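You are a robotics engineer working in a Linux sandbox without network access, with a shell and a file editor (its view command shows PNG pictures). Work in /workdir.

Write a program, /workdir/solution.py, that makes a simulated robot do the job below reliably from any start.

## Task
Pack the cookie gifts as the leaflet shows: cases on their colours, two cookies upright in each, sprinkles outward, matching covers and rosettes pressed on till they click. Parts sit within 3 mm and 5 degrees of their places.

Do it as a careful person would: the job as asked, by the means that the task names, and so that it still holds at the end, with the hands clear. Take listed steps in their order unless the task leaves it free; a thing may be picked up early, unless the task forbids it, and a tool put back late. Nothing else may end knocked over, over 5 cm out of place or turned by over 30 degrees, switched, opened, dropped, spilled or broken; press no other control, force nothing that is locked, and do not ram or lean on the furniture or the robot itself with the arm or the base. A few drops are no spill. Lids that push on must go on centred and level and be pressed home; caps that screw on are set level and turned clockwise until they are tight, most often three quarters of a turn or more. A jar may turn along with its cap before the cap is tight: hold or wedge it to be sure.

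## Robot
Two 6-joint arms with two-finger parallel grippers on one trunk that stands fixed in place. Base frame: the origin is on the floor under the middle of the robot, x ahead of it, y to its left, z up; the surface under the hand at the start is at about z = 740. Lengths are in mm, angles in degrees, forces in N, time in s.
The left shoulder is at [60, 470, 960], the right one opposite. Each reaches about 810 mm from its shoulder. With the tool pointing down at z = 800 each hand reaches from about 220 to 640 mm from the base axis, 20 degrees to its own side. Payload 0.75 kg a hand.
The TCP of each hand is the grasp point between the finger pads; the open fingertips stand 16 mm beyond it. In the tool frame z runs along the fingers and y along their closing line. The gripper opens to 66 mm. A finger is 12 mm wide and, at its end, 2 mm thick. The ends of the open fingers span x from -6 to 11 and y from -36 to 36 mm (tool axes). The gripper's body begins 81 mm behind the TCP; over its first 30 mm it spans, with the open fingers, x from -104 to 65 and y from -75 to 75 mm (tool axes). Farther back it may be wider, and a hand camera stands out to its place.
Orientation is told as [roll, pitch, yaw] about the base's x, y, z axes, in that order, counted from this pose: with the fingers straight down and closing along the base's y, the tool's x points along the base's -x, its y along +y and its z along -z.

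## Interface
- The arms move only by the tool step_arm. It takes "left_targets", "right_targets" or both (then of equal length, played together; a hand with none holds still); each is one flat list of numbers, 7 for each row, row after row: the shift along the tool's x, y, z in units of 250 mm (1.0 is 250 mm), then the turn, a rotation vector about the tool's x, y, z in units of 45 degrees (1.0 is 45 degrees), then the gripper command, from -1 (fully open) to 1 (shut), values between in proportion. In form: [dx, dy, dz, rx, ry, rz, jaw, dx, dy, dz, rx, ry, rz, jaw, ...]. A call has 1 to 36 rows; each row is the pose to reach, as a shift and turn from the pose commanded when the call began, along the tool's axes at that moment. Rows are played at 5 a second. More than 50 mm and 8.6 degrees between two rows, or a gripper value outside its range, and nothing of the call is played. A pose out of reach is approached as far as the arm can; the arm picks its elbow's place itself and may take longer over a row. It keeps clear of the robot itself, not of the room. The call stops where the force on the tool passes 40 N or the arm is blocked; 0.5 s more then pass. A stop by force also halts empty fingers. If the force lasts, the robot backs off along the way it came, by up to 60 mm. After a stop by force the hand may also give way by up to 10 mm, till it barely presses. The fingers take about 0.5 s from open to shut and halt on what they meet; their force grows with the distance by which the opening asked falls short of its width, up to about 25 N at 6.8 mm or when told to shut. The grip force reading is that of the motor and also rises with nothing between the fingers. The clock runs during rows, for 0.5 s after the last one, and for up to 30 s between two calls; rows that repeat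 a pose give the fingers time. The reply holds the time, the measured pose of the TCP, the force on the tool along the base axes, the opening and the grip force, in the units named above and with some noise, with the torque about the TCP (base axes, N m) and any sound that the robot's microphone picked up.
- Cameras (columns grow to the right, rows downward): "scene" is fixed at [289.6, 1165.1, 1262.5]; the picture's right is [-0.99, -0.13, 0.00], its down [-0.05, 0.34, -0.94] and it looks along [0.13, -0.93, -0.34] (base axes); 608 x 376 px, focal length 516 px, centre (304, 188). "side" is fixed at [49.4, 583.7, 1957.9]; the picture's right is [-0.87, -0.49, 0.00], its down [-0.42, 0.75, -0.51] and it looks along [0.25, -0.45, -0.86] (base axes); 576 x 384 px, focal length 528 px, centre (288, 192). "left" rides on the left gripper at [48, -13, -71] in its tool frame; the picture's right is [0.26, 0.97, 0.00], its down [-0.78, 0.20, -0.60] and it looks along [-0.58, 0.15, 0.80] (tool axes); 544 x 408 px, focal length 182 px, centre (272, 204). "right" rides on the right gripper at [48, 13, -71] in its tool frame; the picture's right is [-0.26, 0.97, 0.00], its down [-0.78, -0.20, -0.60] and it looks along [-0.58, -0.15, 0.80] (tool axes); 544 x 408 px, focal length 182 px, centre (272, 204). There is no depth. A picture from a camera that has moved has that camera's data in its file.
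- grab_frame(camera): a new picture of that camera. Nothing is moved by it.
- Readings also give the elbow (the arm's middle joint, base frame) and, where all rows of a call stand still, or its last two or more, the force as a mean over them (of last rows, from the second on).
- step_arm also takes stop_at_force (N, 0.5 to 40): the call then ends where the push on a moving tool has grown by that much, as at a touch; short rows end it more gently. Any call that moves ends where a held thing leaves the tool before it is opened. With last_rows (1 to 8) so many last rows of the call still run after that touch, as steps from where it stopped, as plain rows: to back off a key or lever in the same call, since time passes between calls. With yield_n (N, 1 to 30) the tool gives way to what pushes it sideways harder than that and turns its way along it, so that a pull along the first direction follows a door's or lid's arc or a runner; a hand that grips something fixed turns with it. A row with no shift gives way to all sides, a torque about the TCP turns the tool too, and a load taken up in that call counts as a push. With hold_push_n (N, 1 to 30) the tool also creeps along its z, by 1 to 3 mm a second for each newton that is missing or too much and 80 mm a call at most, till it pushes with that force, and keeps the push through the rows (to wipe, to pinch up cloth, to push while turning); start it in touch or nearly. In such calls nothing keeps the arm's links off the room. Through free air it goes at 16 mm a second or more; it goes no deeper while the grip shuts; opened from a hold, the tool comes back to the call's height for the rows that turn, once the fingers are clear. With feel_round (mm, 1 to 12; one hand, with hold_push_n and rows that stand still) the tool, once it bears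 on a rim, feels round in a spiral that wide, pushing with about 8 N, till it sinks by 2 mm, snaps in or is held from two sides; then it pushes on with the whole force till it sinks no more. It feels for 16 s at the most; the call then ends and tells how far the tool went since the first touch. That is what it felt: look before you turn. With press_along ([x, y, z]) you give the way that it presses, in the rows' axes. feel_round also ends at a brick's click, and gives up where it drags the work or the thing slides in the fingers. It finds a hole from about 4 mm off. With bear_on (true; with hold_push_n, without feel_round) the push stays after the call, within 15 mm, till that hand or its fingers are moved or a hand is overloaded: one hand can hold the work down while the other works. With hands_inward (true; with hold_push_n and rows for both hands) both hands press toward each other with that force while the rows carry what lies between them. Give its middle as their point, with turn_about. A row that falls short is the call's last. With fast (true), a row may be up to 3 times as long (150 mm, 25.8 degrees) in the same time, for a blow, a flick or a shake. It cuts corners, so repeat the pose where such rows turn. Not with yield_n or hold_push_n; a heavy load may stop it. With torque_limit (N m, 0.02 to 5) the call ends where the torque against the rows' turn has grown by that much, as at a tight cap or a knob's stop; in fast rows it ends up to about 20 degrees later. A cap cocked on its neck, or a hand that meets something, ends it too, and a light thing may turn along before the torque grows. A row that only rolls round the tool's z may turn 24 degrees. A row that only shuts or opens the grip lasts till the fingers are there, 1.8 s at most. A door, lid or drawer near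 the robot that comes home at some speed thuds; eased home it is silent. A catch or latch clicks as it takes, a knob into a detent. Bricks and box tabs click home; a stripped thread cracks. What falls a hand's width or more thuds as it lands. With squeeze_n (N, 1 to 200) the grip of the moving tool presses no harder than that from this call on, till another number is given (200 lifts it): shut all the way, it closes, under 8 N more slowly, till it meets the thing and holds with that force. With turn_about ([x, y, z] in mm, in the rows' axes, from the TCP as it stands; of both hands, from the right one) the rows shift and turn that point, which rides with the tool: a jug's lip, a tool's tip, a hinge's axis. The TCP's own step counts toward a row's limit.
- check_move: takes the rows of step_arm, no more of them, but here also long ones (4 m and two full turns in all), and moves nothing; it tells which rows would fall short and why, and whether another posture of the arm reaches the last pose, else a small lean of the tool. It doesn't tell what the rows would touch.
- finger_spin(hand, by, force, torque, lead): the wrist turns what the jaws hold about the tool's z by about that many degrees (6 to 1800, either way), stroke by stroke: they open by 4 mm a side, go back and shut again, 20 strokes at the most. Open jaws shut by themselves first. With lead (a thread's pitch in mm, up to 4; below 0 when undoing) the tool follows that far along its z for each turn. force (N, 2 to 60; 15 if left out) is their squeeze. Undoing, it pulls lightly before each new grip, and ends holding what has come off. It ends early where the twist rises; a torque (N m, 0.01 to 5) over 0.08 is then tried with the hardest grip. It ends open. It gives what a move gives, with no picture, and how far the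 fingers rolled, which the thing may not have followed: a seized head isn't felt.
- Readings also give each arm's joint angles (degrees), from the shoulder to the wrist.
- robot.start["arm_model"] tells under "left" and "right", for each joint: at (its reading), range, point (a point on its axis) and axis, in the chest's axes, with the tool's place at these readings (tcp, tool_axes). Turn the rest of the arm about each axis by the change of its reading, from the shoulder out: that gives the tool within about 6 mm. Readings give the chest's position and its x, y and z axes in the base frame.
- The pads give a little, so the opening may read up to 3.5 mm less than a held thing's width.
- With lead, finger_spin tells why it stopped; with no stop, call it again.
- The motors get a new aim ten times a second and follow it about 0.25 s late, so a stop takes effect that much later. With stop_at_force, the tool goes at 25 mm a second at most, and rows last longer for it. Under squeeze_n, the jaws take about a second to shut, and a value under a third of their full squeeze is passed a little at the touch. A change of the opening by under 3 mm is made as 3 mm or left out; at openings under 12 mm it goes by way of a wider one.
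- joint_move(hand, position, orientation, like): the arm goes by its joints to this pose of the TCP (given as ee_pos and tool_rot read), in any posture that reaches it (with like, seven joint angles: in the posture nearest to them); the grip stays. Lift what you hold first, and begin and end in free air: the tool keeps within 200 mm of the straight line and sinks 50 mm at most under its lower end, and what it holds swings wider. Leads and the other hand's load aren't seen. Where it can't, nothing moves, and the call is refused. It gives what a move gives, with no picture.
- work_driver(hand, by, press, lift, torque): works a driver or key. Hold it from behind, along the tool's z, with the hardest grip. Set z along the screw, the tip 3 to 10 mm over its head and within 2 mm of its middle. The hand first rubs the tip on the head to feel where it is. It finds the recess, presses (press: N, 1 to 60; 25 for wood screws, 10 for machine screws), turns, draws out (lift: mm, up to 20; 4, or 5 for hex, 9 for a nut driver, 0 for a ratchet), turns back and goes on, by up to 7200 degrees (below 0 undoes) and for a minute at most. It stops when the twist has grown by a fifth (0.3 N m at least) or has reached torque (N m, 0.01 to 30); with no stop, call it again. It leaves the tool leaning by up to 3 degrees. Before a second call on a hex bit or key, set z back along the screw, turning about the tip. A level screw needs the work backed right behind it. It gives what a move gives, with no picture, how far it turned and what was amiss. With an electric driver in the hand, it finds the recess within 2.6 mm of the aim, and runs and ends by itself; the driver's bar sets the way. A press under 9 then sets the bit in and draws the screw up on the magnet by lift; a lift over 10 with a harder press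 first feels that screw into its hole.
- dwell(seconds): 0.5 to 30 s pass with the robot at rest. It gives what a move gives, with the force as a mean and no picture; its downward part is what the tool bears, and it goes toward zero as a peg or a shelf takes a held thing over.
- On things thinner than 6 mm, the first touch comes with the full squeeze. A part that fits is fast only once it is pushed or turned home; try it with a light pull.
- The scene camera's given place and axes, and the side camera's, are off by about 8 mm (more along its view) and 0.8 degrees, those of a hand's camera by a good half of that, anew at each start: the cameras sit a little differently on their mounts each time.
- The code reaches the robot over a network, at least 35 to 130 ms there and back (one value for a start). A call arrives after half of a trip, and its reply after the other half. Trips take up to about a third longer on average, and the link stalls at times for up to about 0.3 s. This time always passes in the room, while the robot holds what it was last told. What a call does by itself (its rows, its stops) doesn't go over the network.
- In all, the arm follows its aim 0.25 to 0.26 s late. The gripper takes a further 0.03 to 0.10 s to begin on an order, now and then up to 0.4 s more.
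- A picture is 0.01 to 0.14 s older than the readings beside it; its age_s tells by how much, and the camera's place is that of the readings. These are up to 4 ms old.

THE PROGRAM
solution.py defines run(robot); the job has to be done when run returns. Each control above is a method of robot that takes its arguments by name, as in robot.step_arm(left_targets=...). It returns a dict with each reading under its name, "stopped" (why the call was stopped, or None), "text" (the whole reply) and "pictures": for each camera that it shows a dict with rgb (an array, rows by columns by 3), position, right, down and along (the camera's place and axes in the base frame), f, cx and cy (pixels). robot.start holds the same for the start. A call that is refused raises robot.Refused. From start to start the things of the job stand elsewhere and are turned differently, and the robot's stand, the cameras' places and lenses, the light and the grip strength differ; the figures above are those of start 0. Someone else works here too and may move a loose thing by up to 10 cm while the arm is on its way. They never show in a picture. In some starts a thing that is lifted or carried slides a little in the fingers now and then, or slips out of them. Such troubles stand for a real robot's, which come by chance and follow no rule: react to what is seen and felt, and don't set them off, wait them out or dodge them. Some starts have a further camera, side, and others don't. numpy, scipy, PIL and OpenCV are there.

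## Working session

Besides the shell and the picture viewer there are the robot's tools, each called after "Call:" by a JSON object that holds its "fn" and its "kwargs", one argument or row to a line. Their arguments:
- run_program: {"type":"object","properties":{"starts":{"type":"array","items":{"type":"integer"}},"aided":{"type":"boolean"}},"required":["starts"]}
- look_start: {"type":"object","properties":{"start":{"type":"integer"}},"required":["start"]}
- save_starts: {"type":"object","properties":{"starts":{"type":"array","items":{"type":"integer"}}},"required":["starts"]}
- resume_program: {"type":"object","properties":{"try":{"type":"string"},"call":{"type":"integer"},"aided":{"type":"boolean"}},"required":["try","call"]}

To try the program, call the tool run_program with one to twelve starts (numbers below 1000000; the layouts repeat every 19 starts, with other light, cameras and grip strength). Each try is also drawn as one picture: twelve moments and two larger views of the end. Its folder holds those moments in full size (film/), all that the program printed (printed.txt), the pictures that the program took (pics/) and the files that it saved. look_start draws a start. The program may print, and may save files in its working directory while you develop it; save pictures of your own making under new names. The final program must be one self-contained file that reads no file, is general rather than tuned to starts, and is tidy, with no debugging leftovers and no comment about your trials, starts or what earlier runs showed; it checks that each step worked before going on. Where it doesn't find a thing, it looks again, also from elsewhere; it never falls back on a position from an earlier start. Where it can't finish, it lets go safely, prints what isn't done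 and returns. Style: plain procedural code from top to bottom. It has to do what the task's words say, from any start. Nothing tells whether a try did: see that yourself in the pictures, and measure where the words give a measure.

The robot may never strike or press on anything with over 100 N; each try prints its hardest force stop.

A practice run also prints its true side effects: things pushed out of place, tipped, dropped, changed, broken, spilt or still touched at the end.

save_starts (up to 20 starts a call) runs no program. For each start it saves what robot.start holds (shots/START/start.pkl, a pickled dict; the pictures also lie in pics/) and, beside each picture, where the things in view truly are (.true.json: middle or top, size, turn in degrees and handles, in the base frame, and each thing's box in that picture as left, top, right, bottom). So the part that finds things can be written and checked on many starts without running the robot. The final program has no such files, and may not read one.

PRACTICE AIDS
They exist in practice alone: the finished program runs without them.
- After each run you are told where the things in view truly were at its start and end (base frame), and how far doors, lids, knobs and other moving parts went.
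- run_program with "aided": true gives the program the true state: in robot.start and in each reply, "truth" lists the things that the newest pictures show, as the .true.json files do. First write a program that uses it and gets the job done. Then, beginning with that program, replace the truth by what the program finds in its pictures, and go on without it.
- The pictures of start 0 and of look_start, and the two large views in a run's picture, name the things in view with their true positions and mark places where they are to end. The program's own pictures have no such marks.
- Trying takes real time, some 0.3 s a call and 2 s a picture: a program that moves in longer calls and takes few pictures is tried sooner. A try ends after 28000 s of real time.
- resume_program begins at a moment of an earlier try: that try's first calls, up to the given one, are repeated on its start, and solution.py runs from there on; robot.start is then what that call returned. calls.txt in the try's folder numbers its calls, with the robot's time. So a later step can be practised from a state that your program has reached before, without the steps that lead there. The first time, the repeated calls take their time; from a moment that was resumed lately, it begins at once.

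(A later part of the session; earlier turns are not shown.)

```bash
cd /workdir && cat src/e_*.py src/f_*.py src/g_*.py
```

```text
# ---------------------------------------------------------------- searching for things

def ramp(value, zero, one):
    return np.clip((value - zero) / (one - zero), 0, 1)


def colour_map(view, colour):
    """How much each pixel looks like this colour, from 0 to 1."""
    if "colours" not in view:
        r, g, b = cv2.split(cv2.GaussianBlur(view["image"], (0, 0), 0.6) + 4)
        hue = (g - b) / (abs(r - np.minimum(g, b)) + 2)
        rose = ramp(hue, 0.36, 0.22) * ramp(g / r, 0.92, 0.82) * ramp(r, 35, 55)
        view["colours"] = dict(
            white=ramp(np.minimum(b, g) / r, 0.7, 0.82) * ramp(g, 90, 140) * ramp(b / r, 1.2, 1.08),
            teal=ramp(g / r, 1.02, 1.15) * ramp(b / g, 1.08, 1.0),
            pink=rose * ramp(b / r, 0.3, 0.55), red=rose * ramp(b / r, 0.72, 0.45), rose=rose,
            wood=ramp(hue, 0.2, 0.33) * ramp(g / r, 0.92, 0.86),
            icing=ramp(g / r, 0.85, 0.91) * ramp(b / g, 0.95, 0.88) * ramp(g, 110, 150),
            gold=ramp(b / r, 0.46, 0.34) * ramp(g / r, 0.45, 0.6))
    return 1 - view["colours"][colour[4:]] if colour.startswith("not ") else view["colours"][colour]


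def plan_view(views, colour, z, corner, size, cell):
    """The colour map of a level plane, seen from above and averaged over the views."""
    total, weight = np.full(size[::-1], 0.003, np.float32), np.full(size[::-1], 0.01, np.float32)
    for view in views:
        plane = (inv(view_camera(view)) @ shift(*corner, z))[:3, [0, 1, 3]] * (cell, cell, 1)
        lens = np.array([[view["focal"], 0, view["centre"][0]], [0, view["focal"], view["centre"][1]], [0, 0, 1]])
        depth = plane[2, 0] * np.arange(size[0]) + plane[2, 1] * np.arange(size[1])[:, None] + plane[2, 2]
        value, clear = (cv2.warpPerspective(image, lens @ plane, size, flags=cv2.INTER_LINEAR | cv2.WARP_INVERSE_MAP)
                        for image in (colour_map(view, colour), 1 - finger_mask(view)))
        clear *= (depth > 20) * (250 / np.maximum(depth, 120)) ** 2
        total += value * clear
        weight += clear
    return total / weight


def likely_places(views, form, centre, half, z, count):
    """The level poses within centre +- half at which the shape's patches match best."""
    cell = 2.5
    margin = int(max(np.hypot(x, y) for _, _, x, y in form["patches"]) / cell) + 2
    inner = (2 * np.array(half) / cell).astype(int)
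    corner, size = np.subtract(centre, half) - margin * cell, tuple(int(n) for n in inner + 2 * margin)
    maps = {key: plan_view(views, key[0], z + key[1], corner, size, cell) for key in {p[:2] for p in form["patches"]}}
    yaws = np.arange(0, form["period"], min(7.5, 115 / margin))
    best, best_yaw = np.zeros(inner[::-1], np.float32), np.zeros(inner[::-1])
    for yaw in yaws:
        spots = np.round(carry(spin(z=yaw), [(*p[2:], 0) for p in form["patches"]]) / cell).astype(int) + margin
        score = sum(maps[p[:2]][j:j + inner[1], i:i + inner[0]] for p, (i, j, _) in zip(form["patches"], spots))
        best_yaw[score > best] = yaw
        best = np.maximum(best, score)
    places = []
    for _ in range(count):
        j, i = np.unravel_index(np.argmax(best), best.shape)
        places.append((best[j, i] / len(form["patches"]),
                       level(*(corner + (np.array([i, j]) + margin) * cell), z, best_yaw[j, i])))
        cv2.circle(best, (int(i), int(j)), 6, 0, -1)
    return places


def refine(views, thing, others, reach=6.0, spread=(8, 8, 4, 6, 6, 10)):
    """The thing's pose fitted to its edges, the share of them that fit, and how many were in view."""
    sightings = [(view, thing["shape"], blockers(view, others)) for view in views]
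    eyes = [inv(view_camera(view)) for view in views]
    depth = min(norm(carry(eye, thing["pose"][:3, 3])) for eye in eyes)
    radius = max(3.0, reach * views[0]["focal"] / depth)
    x, covariance, fits = adjust(sightings, lambda x: [eye @ nudged(thing, x) for eye in eyes],
                                 np.array(spread)[thing["free"]], np.geomspace(radius, 2.5, 5))
    fit, seen = fits.sum(0)
    return dict(pose=nudged(thing, x), share=fit / max(seen, 1), seen=seen, doubt=np.sqrt(np.diag(covariance)))


def colour_share(views, form, place, others):
    """How well the shape's patches that are in view show their colours, from 0 to 1."""
    values = []
    for view in views:
        points = carry(inv(view_camera(view)) @ place, [(x, y, z) for _, z, x, y in form["patches"]])
        clear = in_picture(view, points) & ~hidden(points, blockers(view, others))
        pixels = np.round(project(view, points)).astype(int)
        values += [colour_map(view, form["patches"][k][0])[pixels[k, 1], pixels[k, 0]] for k in np.flatnonzero(clear)]
    return float(np.sum(values) + 0.5) / (len(values) + 1)


# ---------------------------------------------------------------- the scene

THINGS = {}
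FLAT, ANY_WAY = [0, 1, 2, 5], [0, 1, 2, 3, 4, 5]    # the directions in which a fit may move a thing
LOOSE = ("case", "cover", "rosette")


def add_thing(name, kind, form, place, colour=None, base=None):
    THINGS[name] = dict(name=name, kind=kind, colour=colour, shape=form, pose=place, base=base, free=FLAT, sure=True)
    return THINGS[name]


def of_kind(*kinds):
    return [t for t in THINGS.values() if t["kind"] in kinds]


def family(thing):
    """The thing and all that sits in it or on it."""
    return [thing] + [u for t in THINGS.values() if t["base"] == thing["name"] for u in family(t)]


def others(*things):
    return [t for t in THINGS.values() if t["kind"] != "board" and all(t["name"] != u["name"] for u in things)]


def load_of(hand):
    return next((t for t in THINGS.values() if "held" in t and t["hand"] == hand), None)


def relocate(thing, place):
    change = place @ inv(thing["pose"])
    for member in family(thing):
        member["pose"] = twist(untwist(change @ member["pose"]))


def assembly(thing):
    """One shape for the thing's whole family."""
    parts = [(t["shape"], inv(thing["pose"]) @ t["pose"]) for t in family(thing)]
    form = dict(thing["shape"], patches=[], points=np.concatenate([carry(T, f["points"]) for f, T in parts]),
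                contrast=np.concatenate([f["contrast"] for f, _ in parts]),
                solids=np.concatenate([f["solids"] @ inv(T) for f, T in parts]))
    for key in ("along", "inward"):
        form[key] = np.concatenate([f[key] @ T[:3, :3].T for f, T in parts])
    for k, (part, T) in enumerate(parts):
        for colour, z, x, y in part["patches"]:
            spot = carry(T, (x, y, z))
            spots_above = [carry(inv(U), spot) for _, U in parts[k + 1:]]
            if not any(np.all(abs(s[:2]) < f["high"][:2] + 2) for s, (f, _) in zip(spots_above, parts[k + 1:])):
                form["patches"].append((colour, round(spot[2]), *spot[:2]))
    return form


def footprint(thing, place):
    return carry(place, box(*(2 * thing["shape"]["high"][:2]), 0, 0))


def on_board(thing, place, margin=0.0):
    spots = carry(inv(THINGS["board"]["pose"]), footprint(thing, place))[:, :2]
    return bool(np.all(abs(spots) < np.array(BOARD_SIZE) / 2 - margin))


def resting(thing, place):
    """The ways (pose, free directions) in which a thing may lie there: flat, or tipped over the board's edge."""
    flat, board = level(*place[:2, 3], BOARD_Z, yaw_of(place)), THINGS["board"]["pose"]
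    local = carry(inv(board), flat[:3, 3])[:2]
    axis = np.argmax(abs(local) - np.array(BOARD_SIZE) / 2)
    beyond, outward = abs(local[axis]) - BOARD_SIZE[axis] / 2, board[:3, axis] * np.sign(local[axis])
    if beyond < -8 or thing["kind"] not in LOOSE:
        return [(flat, FLAT)]
    extent = max((footprint(thing, flat) - flat[:3, 3]) @ outward) if thing["kind"] != "rosette" else 15.0
    hinge = shift(*(flat[:3, 3] - beyond * outward))
    angle = np.degrees(np.arctan2(BOARD_Z - TABLE_Z, max(extent + beyond, 15)))
    ways = [(flat, FLAT)] * int(beyond < 8)
    ways += [(hinge @ pose(turn=np.cross((0, 0, angle), outward)) @ inv(hinge) @ flat, ANY_WAY)] * int(beyond < extent + 6)
    return ways + [(shift(z=TABLE_Z - BOARD_Z) @ flat, ANY_WAY)] * int(beyond > extent - 6)


def best_fit(views, thing, starts, **how):
    """The best of the fits that begin at these (pose, free directions), scored by edges and colours together."""
    form, rest = assembly(thing), others(*family(thing))
    fits = [dict(pose=thing["pose"], free=thing["free"], share=0, colour=0, seen=0, score=0)]
    for start, free in starts:
        fit = refine(views, dict(shape=form, pose=start, free=free), rest, **how)
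        fit.update(free=free, colour=colour_share(views, form, fit["pose"], rest))
        fit["score"] = (fit["share"] + fit["colour"]) * min(1, fit["seen"] / (20 * len(views))) ** 0.5
        fits.append(fit)
    return max(fits, key=lambda f: f["score"])


def convincing(fit):
    return fit["score"] > 1.05 and fit["share"] > 0.42


def thorough_fit(views, thing, starts):
    """The best fit; where that is a poor one, fits that begin all round it have their chance as well."""
    fit = best_fit(views, thing, starts)
    if fit["share"] < 0.6:
        ring = [spin(z=way) @ shift(4.5) @ spin(z=-way) for way in range(0, 360, 60)]
        starts = [(fit["pose"] @ step @ spin(z=turn), fit["free"]) for step in ring for turn in start_turns(thing)]
        fit = max(fit, best_fit(views, thing, starts), key=lambda f: f["score"])
    return fit


def start_turns(thing):
    return (0, 15, -15) if thing["kind"] == "rosette" else (0,)


def candidates(views, thing, centre, half, count):
    """Where near the centre the thing may lie; not where something else is known to be."""
    known = [t for t in others(*family(thing)) if t["sure"] and "held" not in t]
    places = [place for _, place in likely_places(views, assembly(thing), centre, half, BOARD_Z, count + 8)
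              if distance_to(carry(place, [(0, 0, 8)]), known) > 10][:count]
    return [way for place in places for turn in start_turns(thing) for way in resting(thing, place @ spin(z=turn))]


def accept(thing, fit):
    """Takes over a fit, if it is convincing; the thing's frame stays turned as it was, as far as it can."""
    say('fit', thing['name'], *((untwist(inv(thing['pose'])@fit['pose']@spin(z=wrap(yaw_of(fit["pose"]) - yaw_of(thing["pose"]),thing['shape']['period'])-yaw_of(fit["pose"]) + yaw_of(thing["pose"]))).round(1), 'share %.2f col %.2f n %d'%(fit['share'],fit['colour'],fit['seen'])) if 'pose' in fit else ()), '' if convincing(fit) else 'BAD')  #dbg
    if not convincing(fit):
        return False
    turned = yaw_of(fit["pose"]) - yaw_of(thing["pose"])
    relocate(thing, fit["pose"] @ spin(z=wrap(turned, thing["shape"]["period"]) - turned))
    thing.update(free=fit["free"], sure=True)
    return True


def root_of(thing):
    return root_of(THINGS[thing["base"]]) if thing["base"] else thing


def locate(views, thing, half=14):
    """Finds a thing that stands on the table, at most half away from where it was."""
    near = candidates(views, thing, thing["pose"][:2, 3], (half, half), 2 if half < 30 else 4)
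    return accept(thing, thorough_fit(views, thing, [(thing["pose"], thing["free"])] + near))


def locate_part(views, thing):
    """Finds any thing near where it was: a cookie by its rack, a gift by itself, as it has play in the stand."""
    root = root_of(thing)
    if root is thing or root["kind"] != "stand":
        return locate(views, root)
    case = next(t for t in of_kind("case") if any(u is thing for u in family(t)))
    before = case["pose"]
    near = likely_places(views, assembly(case), before[:2, 3], (9, 9), before[2, 3], 1)[0][1]
    if not accept(case, best_fit(views, case, [(before, FLAT), (near, FLAT)], reach=4)):
        return locate(views, root)
    moved = shift(*(case["pose"] - before)[:3, 3])
    relocate(case, inv(moved) @ case["pose"])
    relocate(root, moved @ root["pose"])
    return True


def sprinkles_side(view, cookie):
    """Above zero where more pink specks show on the cookie's +y side than on the other."""
    r, g, b = cv2.split(view["image"])
    specks = ramp((b - g) / (r + 20), -0.03, 0.06) * ramp(r, 50, 90)
    counts = []
    for side in (1, -1):
        grid = np.stack(np.meshgrid(np.arange(-20, 21, 0.5), side * np.arange(3.5, 7, 0.5), (34, 40, 46)), -1)
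        points = carry(inv(view_camera(view)) @ cookie["pose"], grid.reshape(-1, 3))
        counts.append(sample(specks, project(view, points)[None]).mean())
    say('sprinkles', np.round(counts,3))  #dbg
    return counts[0] - counts[1]


# ---------------------------------------------------------------- moving clear of things

HIGH_Z = 880.0                                      # an empty hand at this height passes over everything


def box_points(low, high, spacing):
    """Points on the surface of a box."""
    axes = [np.linspace(a, b, int((b - a) / spacing) + 2) for a, b in zip(low, high)]
    points = np.stack(np.meshgrid(*axes), -1).reshape(-1, 3)
    return points[np.any((points == low) | (points == high), 1)]


def finger_points(width):
    depths = np.array([0, 4, 8, 13, 19, 26, 34, 44, 56, 70, 83])[:, None, None] / 83
    rings = FINGER_HULL[:4] * (1 - depths) + FINGER_HULL[4:8] * depths
    points = np.concatenate([rings, (rings + rings[:, [1, 3, 0, 2]]) / 2]).reshape(-1, 3) + (0, width / 2, 0)
    return np.concatenate([points, points * (1, -1, 1)])


HAND_BODY = np.concatenate([box_points((-104, -75, -111), (65, 75, -81), 18),
                            box_points((30, -35, -100), (68, 35, -58), 18),
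                            box_points((-104, -75, -200), (75, 75, -112), 40)])


def bulk(thing):
    return box_points(thing["shape"]["low"], thing["shape"]["high"], 12)


def distance_to(points, things):
    """How near the points come to any of the things."""
    least = 1000.0
    for thing in things:
        local = carry(inv(thing["pose"]), points)
        local = local[norm(local - np.clip(local, thing["shape"]["low"], thing["shape"]["high"])) < 50]
        if len(local):
            solids = thing["shape"]["solids"]
            least = min(least, (solids[..., :3] @ local.T + solids[..., 3:]).max(1).min())
    return least


def room_for_body(T):
    """How far the gripper's body stays from the board, the things and the leaflet behind the board."""
    points = carry(T, HAND_BODY)
    x, y, z = carry(inv(THINGS["board"]["pose"]), points).T
    leaflet = np.maximum(BOARD_SIZE[0] / 2 + 60 + 0.45 * z - x, abs(y) - 260)
    return min(z.min(), leaflet.min(), distance_to(points, others()))


def room_for_hand(T, width, obstacles):
    return min(distance_to(carry(T, finger_points(width)), obstacles), room_for_body(T) - 8)


def leaning(x, y, z, yaw, lean=0.0, toward=0.0):
    """A tool pose whose fingers point down and by lean toward the given bearing."""
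    return pose((x, y, z), carry(spin(z=toward), (0, -lean, 0))) @ spin(z=yaw) @ DOWN


def raised(hand, T, z):
    """The pose at no less than this height, drawn toward the shoulder as far as the arm's reach demands."""
    T = shift(z=max(z - T[2, 3], 0)) @ T
    d = wrist_of(T) - SHOULDER[hand]
    excess = norm(d[:2]) - np.sqrt(REACH ** 2 - d[2] ** 2)
    return shift(*(-max(excess, 0) * unit(d[:2]))) @ T


def park(hand):
    load = load_of(hand)
    travel(hand, leaning(260, SIDE[hand] * 490, 860 if load else 1000, 0), load)


def passes(hand, goals, load):
    """Whether hand and load clear everything between the first of these poses and the last."""
    points = np.concatenate([finger_points(ARM[hand]["width"]), carry(load["held"], bulk(load))])
    start, end = (inverse(hand, T) - ARM[hand]["offset"] for T in goals)
    for q in [start] + path_to(hand, start, end, 15):
        T = forward(hand, q + ARM[hand]["offset"])
        spots = carry(T, points)
        if spots[:, 2].min() < BOARD_Z + 12 or distance_to(spots, others(load)) < 12 or room_for_body(T) < 15:
            return False
    return True


def travel(hand, goal, load=None):
    """Moves to a pose over everything, once the other hand is away. A load is carried as low as may be."""
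    other = HANDS[1 - HANDS.index(hand)]
    if SIDE[other] * tool_pose(other)[1, 3] < 400 and SIDE[hand] * goal[1, 3] < 400:
        park(other)
    ends = tool_pose(hand), goal
    far, turned = apart(*ends)
    if far < 25 and turned < 15:
        return move(hand, goal, stride=12)
    z = HIGH_Z
    if load:
        z = next((z for z in np.arange(min(T[2, 3] for T in ends), 940, 10)
                  if passes(hand, [raised(hand, T, z) for T in ends], load)), 940)
    return move(hand, *[raised(hand, T, z) for T in ends if T[2, 3] < z - 2], goal, stride=28 if load else 38)


# ---------------------------------------------------------------- choosing how to take a thing

# The height of the fingertips over a thing's underside, the opening on the way there, and its width.
GRIP_Z = {"case": 11.5, "cookie": 39.0, "cover": 20.0, "rosette": 7.0, "stand": 13.0}
OPENING = {"case": 66.0, "cookie": 20.0, "cover": 66.0, "rosette": 52.0, "stand": 38.0}
WIDTH = {"case": 50.8, "cookie": 8.3, "cover": 51.2, "rosette": 34.0, "stand": 18.5}
STEP_BACK = 55.0                                    # from a grasp to where the hand looks at it


def grasp_at(z, turn, lean, roll=0.0, x=0.0, y=0.0):
    """The tool in a thing's frame: turned about the vertical, leaning about its closing line, rolled across it."""
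    rise = 6.5 * abs(np.sin(np.radians(lean))) + 22 * abs(np.sin(np.radians(roll)))
    return shift(x, y, z + rise) @ spin(z=turn) @ spin(x=roll) @ spin(y=lean) @ DOWN @ inv(TIPS)


def true_grasps(kind):
    """Grasps with the pads flat on the thing, and what each costs."""
    turns = range(0, 360, 45 if kind == "rosette" else 180)
    return [(abs(lean), grasp_at(GRIP_Z[kind], turn, lean)) for turn in turns for lean in range(-28, 29, 4)]


def rough_grasps(kind):
    """Grasps that reach farther; the thing turns to the pads as they close."""
    if kind == "rosette":
        return [(abs(lean), grasp_at(GRIP_Z[kind], turn, lean))
                for turn in range(0, 360, 15) for lean in range(-44, 45, 4)]
    low, most = (5, 8) if kind == "case" else (16, 26)
    return [(abs(lean) + 1.2 * abs(skew) + 2 * abs(roll) + 0.5 * abs(x),
             grasp_at(low, turn + skew, lean, roll, x, 0.08 * roll * np.cos(np.radians(turn))))
            for turn in (0, 180) for skew in (0, -9, 9, -18, 18) for roll in (0, -8, 8, -14, 14, -20, 20, -26, 26)
            for x in (0, -14, 14) for lean in range(-48, 49, 6) if abs(roll) <= most and abs(skew) + abs(roll) < 27]


def effort(hand, T):
    """What it costs to work at a pose and a step back from it: the straighter the arm, the less exact it is."""
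    if not (reachable(hand, T) and reachable(hand, T @ shift(z=-STEP_BACK))):
        return np.inf
    return 0.6 * max(norm(wrist_of(T) - SHOULDER[hand]) - 560, 0)


def plan_placing(thing, place, targets):
    """The cheapest way (cost, hand, grasp, target) to take a thing from a place straight to one of the targets."""
    ways = []
    for hand in HANDS:
        for cost, grasp in true_grasps(thing["kind"]):
            cost += effort(hand, place @ grasp)
            for target in targets if cost < np.inf else ():
                roll = inverse(hand, place @ grasp)[5] - inverse(hand, target @ grasp)[5]
                ways.append((cost + effort(hand, target @ grasp) + 0.02 * abs(roll), hand, grasp, target))
    obstacles = [t for t in others(thing) if t["name"] != thing["base"]]
    for cost, hand, grasp, target in sorted((w for w in ways if w[0] < np.inf), key=lambda w: w[0])[:80]:
        if room_for_hand(place @ grasp, OPENING[thing["kind"]], obstacles) > 3 and room_for_body(target @ grasp) > 6:
            return cost, hand, grasp, target
    return np.inf, None, None, None


def free_spots(thing, keep_clear):
    """Level poses on the board with some room around them, and how much; the nearest first."""
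    board, around, spots = THINGS["board"]["pose"], others(thing) + keep_clear, []
    for x, y in itertools.product(np.arange(-125, 60, 15), np.arange(-400, 401, 20)):
        spot = carry(board, (x, y, 0))
        spots.append((norm(spot[:2] - thing["pose"][:2, 3]) + 0.5 * x, tuple(spot)))
    for _, spot in sorted(spots):
        if distance_to(np.add([spot], (0, 0, 8)), around) > 30:
            for turn in (0,) if thing["kind"] == "rosette" else (0, 30, -30, 60, -60, 90):
                place = level(*spot, yaw_of(thing["pose"]) + turn)
                if on_board(thing, place, 3):
                    yield place, distance_to(carry(place, bulk(thing)), around)


def squared(thing, held):
    """The thing's pose in the tool's frame once it has turned and moved to lie flat between the pads."""
    middle = carry(held, (0, 0, GRIP_Z[thing["kind"]]))
    turn = np.cross(held[:3, 1], (0, np.sign(held[1, 1]), 0)) * (thing["kind"] != "rosette")
    return pose(middle * (1, 0, 1), unit(turn) * np.degrees(np.arcsin(norm(turn)))) @ shift(*-middle) @ held


def plan_fetching(thing, targets, keep_clear):
    """A way (hand, grasp, spot) to take a thing to a free spot from which it can go straight to a target."""
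    opening, ways = OPENING[thing["kind"]], []
    for hand in HANDS:
        costs = [(cost + effort(hand, thing["pose"] @ grasp), grasp) for cost, grasp in rough_grasps(thing["kind"])]
        grasps = (way for way in sorted(costs, key=lambda way: way[0])
                  if way[0] < np.inf and room_for_hand(thing["pose"] @ way[1], opening, others(thing)) > 2)
        ways += [(cost, hand, grasp) for cost, grasp in itertools.islice(grasps, 4)]
    ways.sort(key=lambda way: way[0])
    spots = list(free_spots(thing, keep_clear))
    for limit, gap in ((20, 26), (35, 20), (50, 12), (1000, 12)):
        for spot in (place for place, room in spots if room > gap):
            for cost, hand, grasp in ways:
                T = spot @ inv(squared(thing, inv(grasp)))
                if cost - ways[0][0] + effort(hand, T) < limit and room_for_hand(T, opening, others(thing)) > 5:
                    if not targets or plan_placing(thing, spot, targets)[0] < limit + 10:
                        return hand, grasp, spot
                    break
    raise Trouble(f"there is no way to fetch the {thing['name']}")
```

```bash
cd /workdir && cat src/h_*.py src/i_*.py
```

```text
# ---------------------------------------------------------------- looking for things

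# Where the left hand looks from: position, yaw, lean and the way it leans. The right hand mirrors it.
SURVEY = ((430, 200, 990, 60, 10, 0), (330, 330, 1000, 0, -10, 0), (540, 420, 1000, 0, 12, 0),
          (440, 120, 1010, 0, 3, -40), (540, 100, 960, -85, 20, -40), (400, 60, 980, -120, 5, -50))


def survey(lift=0.0):
    """Views of the whole table from both hands."""
    views = []
    for hand in HANDS:
        s = SIDE[hand]
        if load_of(hand):
            continue
        set_jaw(hand, OPEN)
        for x, y, z, yaw, lean, toward in SURVEY:
            travel(hand, raised(hand, leaning(x, s * y, z + lift, s * yaw, lean, s * toward), 0))
            views.append(look(hand))
    return views


def calibrate(views):
    """Calibrates cameras, arms and colours on the fingers and the board."""
    own = {hand: [view for view in views if view["hand"] == hand] for hand in HANDS}
    for hand in HANDS:
        calibrate_mount(hand, own[hand])
    board = add_thing("board", "board", board_shape(), level(450, 20, BOARD_Z, 0))
    for radii in ((90, 90, 60, 60, 40, 40, 25, 15), (15, 8, 4, 2.5)):
        calibrate_arms(views, [board], radii, (40, 80, 0.01, 0, 0, 2))
    for hand in HANDS:
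        gain = BOARD_COLOUR / np.median([board_colour(view, board) for view in own[hand]], 0)
        ARM[hand]["gain"] = ARM[hand]["gain"] * gain
        for view in own[hand]:
            view["image"] *= gain.astype(np.float32)


def fit_anywhere(views, thing):
    return thorough_fit(views, thing, candidates(views, thing, THINGS["board"]["pose"][:2, 3], (260, 560), 3))


def find_anywhere(views, *things):
    """Finds things on the whole table. Of two that look alike, the one that fits better is placed first."""
    for thing in things:
        thing["sure"] = False
    for thing in sorted(things, key=lambda t: -fit_anywhere(views, t)["score"]) if len(things) > 1 else things:
        accept(thing, fit_anywhere(views, thing))
    return all(thing["sure"] for thing in things)


def find_all(views):
    """Finds all things of the job; for what does not show, the hands look again from other heights."""
    lifts = [-60, 40]

    def find(kind, *entries):
        things = [add_thing(name, kind, form, np.eye(4), colour) for name, form, colour in entries]
        while not find_anywhere(views, *things):
            if not lifts:
                raise Trouble(f"a {kind} is not to be found")
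            views.extend(survey(lifts.pop(0)))
        return things[0]

    find("stand", ("stand", stand_shape(), None))
    racks = [find("rack", (f"rack {k}", rack_shape(), None)) for k in (1, 2)]
    find("case", *((colour + " case", case_shape(colour), colour) for colour in COLOURS))
    calibrate_arms(views, list(THINGS.values()), (8, 5, 3, 2.5, 2.5), (10, 10, 0.01, 3, 3, 5))
    for k, (rack, seat) in enumerate(itertools.product(racks, RACK_SEATS)):
        facing = rack["pose"] @ spin(z=180 * (rack["pose"][0, 1] > 0))
        add_thing(f"cookie {k + 1}", "cookie", cookie_shape(), facing @ seat, base=rack["name"])
    find("cover", *((colour + " cover", cover_shape(colour), colour) for colour in COLOURS))
    for k in (1, 2, 3):
        find("rosette", (f"rosette {k}", rosette_shape(), None))


def look_over(spot, height, yaw):
    """A view of a spot from the nearer free hand, well above it."""
    hand = min(HANDS, key=lambda h: (bool(load_of(h)), -SIDE[h] * spot[1]))
    toward = np.degrees(np.arctan2(*(spot[:2] - SHOULDER[hand][:2])[::-1]))
    travel(hand, raised(hand, leaning(*spot[:2], BOARD_Z + height, toward + yaw, 5, toward), 0))
    return look(hand)


def search(thing, views=()):
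    """Looks for a thing that is not where it was: nearby first, then over the whole table."""
    views = list(views)
    if views and locate(views, thing, 130):
        return
    spot = thing["pose"][:3, 3]
    if locate([look_over(spot, 190, yaw) for yaw in (-50, 50)], thing, 170):
        return
    if not find_anywhere(survey(), thing) and not find_anywhere(survey(-60), thing):
        raise Trouble(f"the {thing['name']} is not to be found")


# ---------------------------------------------------------------- taking and placing things

COOKIE_JAW = 6.9                                    # holds a cookie with a quarter of the force that breaks it
# Heights over its seat: a held thing clears the gifts beside it, and it is about to touch the seat's rim.
CLEAR_Z = {"case": 40.0, "cookie": 64.0, "cover": 64.0, "rosette": 40.0}
ENTRY_Z = {"case": 12.0, "cookie": 25.0, "cover": 12.0, "rosette": 9.0}
RELEASE = {"case": 66.0, "cookie": 14.0, "cover": 66.0, "rosette": 46.0, "stand": 38.0}
PUSH_AT = {"cover": (COVER_TOP, 24.0), "rosette": (15.0, 0.0)}      # height of its top, opening of the fingers
LEAST_WIDTH = {"case": 39.0, "cookie": 7.4, "cover": 41.0, "rosette": 27.0, "stand": 14.0}
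SQUEEZE = {"case": 13.0, "cover": 17.0, "rosette": 22.0, "stand": 25.0}    # newtons
PADS_GIVE = 1.0


def approach(hand, thing, grasp):
    """Brings the open fingers round a thing, looking at it on the way."""
    planned = thing["pose"]
    if thing["kind"] == "cookie":
        set_jaw(hand, 0, squeeze_n=200)             # the gripper counts its steps from here
    set_jaw(hand, OPENING[thing["kind"]])
    travel(hand, planned @ grasp @ shift(z=-STEP_BACK))
    for back in (26, 0):
        view = look(hand)
        if not locate_part([view], thing):
            search(root_of(thing), [view])
        far, turned = apart(planned, thing["pose"])
        if far > 12 or turned > 25:
            raise Trouble(f"the {thing['name']} has moved")
        if thing["kind"] == "cookie" and sprinkles_side(view, thing) < -0.03:
            thing["pose"] = thing["pose"] @ spin(z=180)
            raise Trouble(f"the {thing['name']} faces the other way")
        goal = thing["pose"] @ grasp @ shift(z=-back)
        if back:
            move(hand, goal, stride=12)
        else:
            e = settle(hand, goal, TIPS[:3, 3], 1.0)
            say('at grasp', e)  #dbg


def close_on(hand, thing):
    if thing["kind"] == "cookie":
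        set_jaw(hand, COOKIE_JAW)
    else:
        set_jaw(hand, 0, squeeze_n=SQUEEZE[thing["kind"]])
    say('closed', ARM[hand]['width'], ARM[hand]['grip'])  #dbg
    if not holds(hand, thing):
        raise Trouble(f"the fingers missed the {thing['name']}")


def holds(hand, thing):
    return LEAST_WIDTH[thing["kind"]] < ARM[hand]["width"] < WIDTH[thing["kind"]] + 4


def squeezed(thing, width):
    """The thing's shape in the grip: cases and covers give across their width."""
    form = thing["shape"]
    if thing["kind"] not in ("case", "cover"):
        return form
    by_lip = thing["kind"] == "case" and width < CASE_LIP[1]
    scale = min((width + PADS_GIVE) / (CASE_LIP[1] if by_lip else WIDTH[thing["kind"]]), 1)
    return dict(form, points=form["points"] * (1, scale, 1), solids=form["solids"] / (1, scale, 1, 1))


def find_held(hand, thing):
    """Looks at how the thing sits in the fingers, where it can only slide and swing. Returns the view."""
    if not holds(hand, thing):
        raise Trouble(f"the {thing['name']} is no longer in the fingers")
    view = look(hand)
    place = thing["pose"] = view_tool(view) @ squared(thing, thing["held"])
    model = dict(thing, shape=squeezed(thing, ARM[hand]["width"]))
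    spread = {"rosette": (3, 0.6, 3, 0.7, 0.7, 0.7), "cookie": (3, 0.2, 1.0, 0.15, 0.01, 0.2)}.get(
        thing["kind"], (3, 0.3, 3, 0.15, 4, 0.4))
    fit = best_fit([view], model, [(place, ANY_WAY)], reach=4, spread=spread)
    if fit["share"] < 0.65 and thing["kind"] != "cookie":
        grip, across = carry(view_tool(view), TIPS[:3, 3]), view_tool(view)[:3, 1]
        starts = [(pose(grip - (0, 0, slid), swung * across) @ shift(*-grip) @ place, ANY_WAY)
                  for slid in (0, 4, 8, -4) for swung in (0, -9, 9)]
        fit = max(fit, best_fit([view], model, starts, reach=4, spread=spread), key=lambda f: f["share"])
    say('held', untwist(inv(thing['pose'])@fit['pose']).round(1), 'share %.2f col %.2f n %d'%(fit['share'],fit['colour'],fit['seen']), 'w', ARM[hand]['width'])  #dbg
    thing["doubts"] = thing["doubts"] + 1 if fit["share"] < (0.3 if thing["kind"] == "cookie" else 0.45) else 0
    if not thing["doubts"]:
        thing.update(pose=fit["pose"], held=inv(view_tool(view)) @ fit["pose"])
    return view


def pick(hand, thing, grasp):
    approach(hand, thing, grasp)
    close_on(hand, thing)
    ROBOT["heard"] = ""
    thing.update(held=squared(thing, inv(tool_pose(hand)) @ thing["pose"]), base=None, hand=hand, doubts=0)
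    move(hand, raised(hand, tool_pose(hand), tool_pose(hand)[2, 3] + 30), stride=8)
    find_held(hand, thing)


def let_go(hand, thing, opening):
    """Opens the fingers, draws them back and returns a view of the thing."""
    if thing["kind"] not in ("case", "cookie"):
        relax(hand)
    relocate(thing, tool_pose(hand) @ thing.pop("held"))
    set_jaw(hand, opening)
    for _ in range(3):
        if ARM[hand]["width"] < opening - 5:        # the fingertips are caught beside the thing
            say('CAUGHT', ARM[hand]['width'])  #dbg
            set_jaw(hand, ARM[hand]["width"] - 4)
            move(hand, shift(z=3) @ tool_pose(hand), stride=3, free=False)
            set_jaw(hand, opening)
    move(hand, tool_pose(hand) @ shift(z=-STEP_BACK), stride=12)
    return look(hand)


def set_down(hand, thing, spot):
    travel(hand, shift(z=18) @ spot @ inv(thing["held"]), thing)
    find_held(hand, thing)
    move(hand, shift(z=-0.5) @ spot @ inv(thing["held"]), stride=5, free=False)
    view = let_go(hand, thing, RELEASE[thing["kind"]])
    thing.update(pose=level(*thing["pose"][:2, 3], BOARD_Z, yaw_of(thing["pose"])), free=FLAT)
    if not locate([view], thing):
        search(thing, [view])


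def fetch(thing, targets, keep_clear):
    hand, grasp, spot = plan_fetching(thing, targets, keep_clear)
    say('FETCH', thing['name'], hand, 'lean %.0f' % (180 - tilt_of(grasp)), spot[:2, 3], round(yaw_of(spot)))  #dbg
    pick(hand, thing, grasp)
    set_down(hand, thing, spot)


def lookouts(hand, thing, base, seat):
    """Tool poses beside and over the seat; first those from which the held thing hides the least of the base."""
    target, view, ways = base["pose"] @ seat, look(hand), []
    form = assembly(base)
    near = norm(form["points"][:, :2] - seat[:2, 3]) < 60
    for x, y in itertools.product((0, -25, 25, -50, 50), (0, -60, 60)):
        place = target @ shift(x, y, CLEAR_Z[thing["kind"]])
        T = place @ inv(thing["held"])
        if reachable(hand, T) and room_for_body(T) > 8 and distance_to(carry(place, bulk(thing)), others(thing)) > 7:
            view["q"] = inverse(hand, T) - ARM[hand]["offset"]
            solids = blockers(view, others(thing, *family(base)) + [dict(thing, pose=place)])
            seen = near[outline(view, form, inv(view_camera(view)) @ base["pose"], solids)[0]].sum()
            ways.append((0.3 * np.hypot(x, y) + effort(hand, T @ shift(z=STEP_BACK / 2)) - seen, len(ways), T))
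    say('lookouts', len(ways), [round(-w[0]) for w in sorted(ways)[:3] if w[0] < 1e9])  #dbg
    return [T for _, _, T in sorted(ways)]


def off_seat(hand, thing, base, seat):
    """How the held thing lies from its seat, both seen in one picture."""
    view = find_held(hand, thing)
    fitted = THINGS[base["base"]] if base["kind"] == "cover" else base
    before = untwist(inv(base["pose"] @ seat) @ thing["pose"]).round(1)  #dbg
    accept(fitted, best_fit([view], fitted, [(fitted["pose"], FLAT)], reach=2, spread=(0.3, 0.3, 0.3, 0, 0, 0.15)))
    say('  OFF', before, untwist(inv(base["pose"] @ seat) @ thing["pose"]).round(1)); truth(thing, base)  #dbg
    return untwist(inv(base["pose"] @ seat) @ thing["pose"])


def line_up(hand, thing, base, seat):
    """Holds the thing just over the rim of its seat. Tells whether that worked."""
    for _ in range(4):
        goal = shift(z=ENTRY_Z[thing["kind"]]) @ base["pose"] @ seat @ inv(thing["held"])
        e = settle(hand, goal, thing["held"][:3, 3])
        say('settled', e)  #dbg
        off = off_seat(hand, thing, base, seat)
        if thing["doubts"] > 1:
            raise Trouble(f"the {thing['name']} sits askew in the fingers")
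        if norm(off[:2]) < 0.7 and abs(off[5]) < 1.2 and abs(off[4]) < 2:
            break
    return norm(off[:2]) < 2.5 and norm(off[3:]) < 4


def clicked():
    return "click" in ROBOT["heard"] or "snap" in ROBOT["heard"]


def press_home(hand, goal):
    """Presses straight down, ever harder, until the catch clicks."""
    move(hand, goal, stride=4, free=False)
    aim = inverse(hand, ARM[hand]["aim"])
    levers = np.degrees(numeric_jacobian(lambda q: forward(hand, q)[2:3, 3], ARM[hand]["q"])[1][0]) / 1000
    for force in range(4, 33, 4):
        if clicked() or (force > 8 and tool_pose(hand)[2, 3] > goal[2, 3] + 6):
            break
        r = play(hand, [aim - SOFTNESS * levers * (force - 2), aim - SOFTNESS * levers * force])
        say('press', force, r[hand + '_ft_force'], (tool_pose(hand)[:3, 3] - goal[:3, 3]).round(1), ROBOT['heard'])  #dbg
    return clicked()


def lower(hand, thing, base, seat):
    """Lowers the held thing into its seat. Tells whether it went in."""
    kind = thing["kind"]
    goal = base["pose"] @ seat @ inv(thing["held"])
    move(hand, shift(z=CLEAR_Z[kind]) @ goal, shift(z=ENTRY_Z[kind] + 8) @ goal, stride=15)
    if not line_up(hand, thing, base, seat):
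        return False
    goal = shift(*(base["pose"] @ seat - tool_pose(hand) @ thing["held"])[:3, 3]) @ tool_pose(hand)
    if kind in PUSH_AT and press_home(hand, goal):
        return True
    if kind not in PUSH_AT:
        low = carry(inv(base["pose"]) @ goal, finger_points(ARM[hand]["width"]))[:, 2].min()
        spare = max(STAND_TOP + 0.5 - low, -0.5) if kind == "case" else -0.5
        say('spare', spare)  #dbg
        move(hand, shift(z=min(spare, 3)) @ goal, stride=4, free=False)
    off = off_seat(hand, thing, base, seat)
    return off[2] < 8 if kind == "cookie" else off[2] < 5.5 and abs(off[4]) < 5 and norm(off[:2]) < 3


def push_home(hand, thing):
    """Presses a cover or rosette that sits loose on its seat with the fingertips, from above."""
    height, opening = PUSH_AT[thing["kind"]]
    goals = [thing["pose"] @ level(0, 0, height, turn) @ spin(y=lean) @ shift(np.clip(-lean / 3, -6, 6)) @ DOWN @ inv(TIPS)
             for lean in sorted(range(-30, 31, 3), key=abs) for turn in (90, -90, 0, 180)]
    goal = next((T for T in goals if effort(hand, T) < 20 and room_for_body(T) > 6), None)
    if goal is not None:
        set_jaw(hand, opening)
        move(hand, shift(z=30) @ goal, stride=15)
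        settle(hand, shift(z=5) @ goal, carry(inv(goal) @ thing["pose"], (0, 0, height)), 1.0)
        press_home(hand, goal)
        move(hand, shift(z=30) @ tool_pose(hand), stride=10, free=False)


def leave_seated(hand, thing, base, seat):
    """Lets go of a thing in its seat, and checks that it stays there."""
    view = let_go(hand, thing, RELEASE[thing["kind"]])
    thing.update(pose=base["pose"] @ seat, base=base["name"], free=FLAT)
    fit = best_fit([view], thing, [(thing["pose"], ANY_WAY)], reach=4, spread=(3, 3, 3, 4, 4, 4))
    off = untwist(inv(thing["pose"]) @ fit["pose"])
    say('PLACED', thing['name'], off.round(1), 'share %.2f col %.2f n %d'%(fit['share'],fit['colour'],fit['seen'])); truth(thing, base)  #dbg
    locate_part([view], thing)
    if thing["kind"] in PUSH_AT and not clicked():
        push_home(hand, thing)
        if not clicked():
            thing["base"] = None
            raise Trouble(f"the {thing['name']} does not click")


def insert(hand, thing, base, seat):
    """Brings the held thing to its seat, with a few tries from different sides."""
    planned = base["pose"]
    for lookout in lookouts(hand, thing, base, seat)[:4]:
        travel(hand, lookout, thing)
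        view = find_held(hand, thing)
        if not locate_part([view], base):
            search(root_of(base), [view])
        elif apart(planned, base["pose"])[0] < 25:
            if lower(hand, thing, base, seat):
                return leave_seated(hand, thing, base, seat)
            say('NOT HOME'); truth(thing, base)  #dbg
            clear = (base["pose"] @ seat @ inv(thing["held"]))[2, 3] + CLEAR_Z[thing["kind"]]
            move(hand, raised(hand, tool_pose(hand), clear), stride=8, free=False)
        if apart(planned, base["pose"])[0] >= 25:
            raise Trouble(f"the {base['name']} has moved")
    raise Trouble(f"the {thing['name']} does not go into its place")


def deliver(thing, base, seats):
    """Brings a thing to one of the seats on its base, by way of a free spot if it lies awkwardly."""
    if not thing["sure"]:
        search(thing)
    targets = [base["pose"] @ seat for seat in seats]
    cost, hand, grasp, target = plan_placing(thing, thing["pose"], targets)
    if thing["kind"] in LOOSE and (cost > 45 or thing["free"] != FLAT):
        fetch(thing, targets, [])
        cost, hand, grasp, target = plan_placing(thing, thing["pose"], targets)
    if hand is None:
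        raise Trouble(f"the {thing['name']} is out of reach")
    say('DELIVER', thing['name'], hand, 'lean %.0f cost %.0f' % (180 - tilt_of(grasp), cost))  #dbg
    seat = inv(base["pose"]) @ target
    pick(hand, thing, grasp)
    insert(hand, thing, base, seat)


def put_away(hand, thing):
    """Frees the hand of what it holds: a cookie goes back into a rack, anything else onto a free spot."""
    if thing["kind"] == "cookie":
        seats = [(rack, seat @ spin(z=turn)) for rack in of_kind("rack") for seat in RACK_SEATS for turn in (0, 180)
                 if all(apart(rack["pose"] @ seat, t["pose"])[0] > 10 for t in family(rack)[1:])]
        rack, seat = min(seats, key=lambda s: effort(hand, s[0]["pose"] @ s[1] @ inv(thing["held"])))
        return insert(hand, thing, rack, seat)
    for spot, room in free_spots(thing, []):
        T = spot @ inv(thing["held"])
        if room > 15 and effort(hand, T) < 20 and room_for_hand(T, OPENING[thing["kind"]], others(thing)) > 5:
            return set_down(hand, thing, spot)
    raise Trouble(f"there is no room for the {thing['name']}")


def recover():
    """Gets both hands empty and up after a step went wrong."""
    for hand in HANDS:
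        thing = load_of(hand)
        if thing and thing["kind"] == "stand":
            let_go(hand, thing, OPEN if of_kind("case")[0]["base"] else RELEASE["stand"])
        elif thing and holds(hand, thing):
            put_away(hand, thing)
        elif thing:
            thing.update(pose=tool_pose(hand) @ thing.pop("held"), sure=False)
            say('DROPPED', thing['name'], thing['pose'][:3, 3])  #dbg
        if tool_pose(hand)[2, 3] < HIGH_Z - 5:
            set_jaw(hand, max(ARM[hand]["jaw"], OPENING["cookie"]) if ARM[hand]["width"] < 20 else OPEN)
            move(hand, raised(hand, tool_pose(hand), HIGH_Z), stride=15)
```

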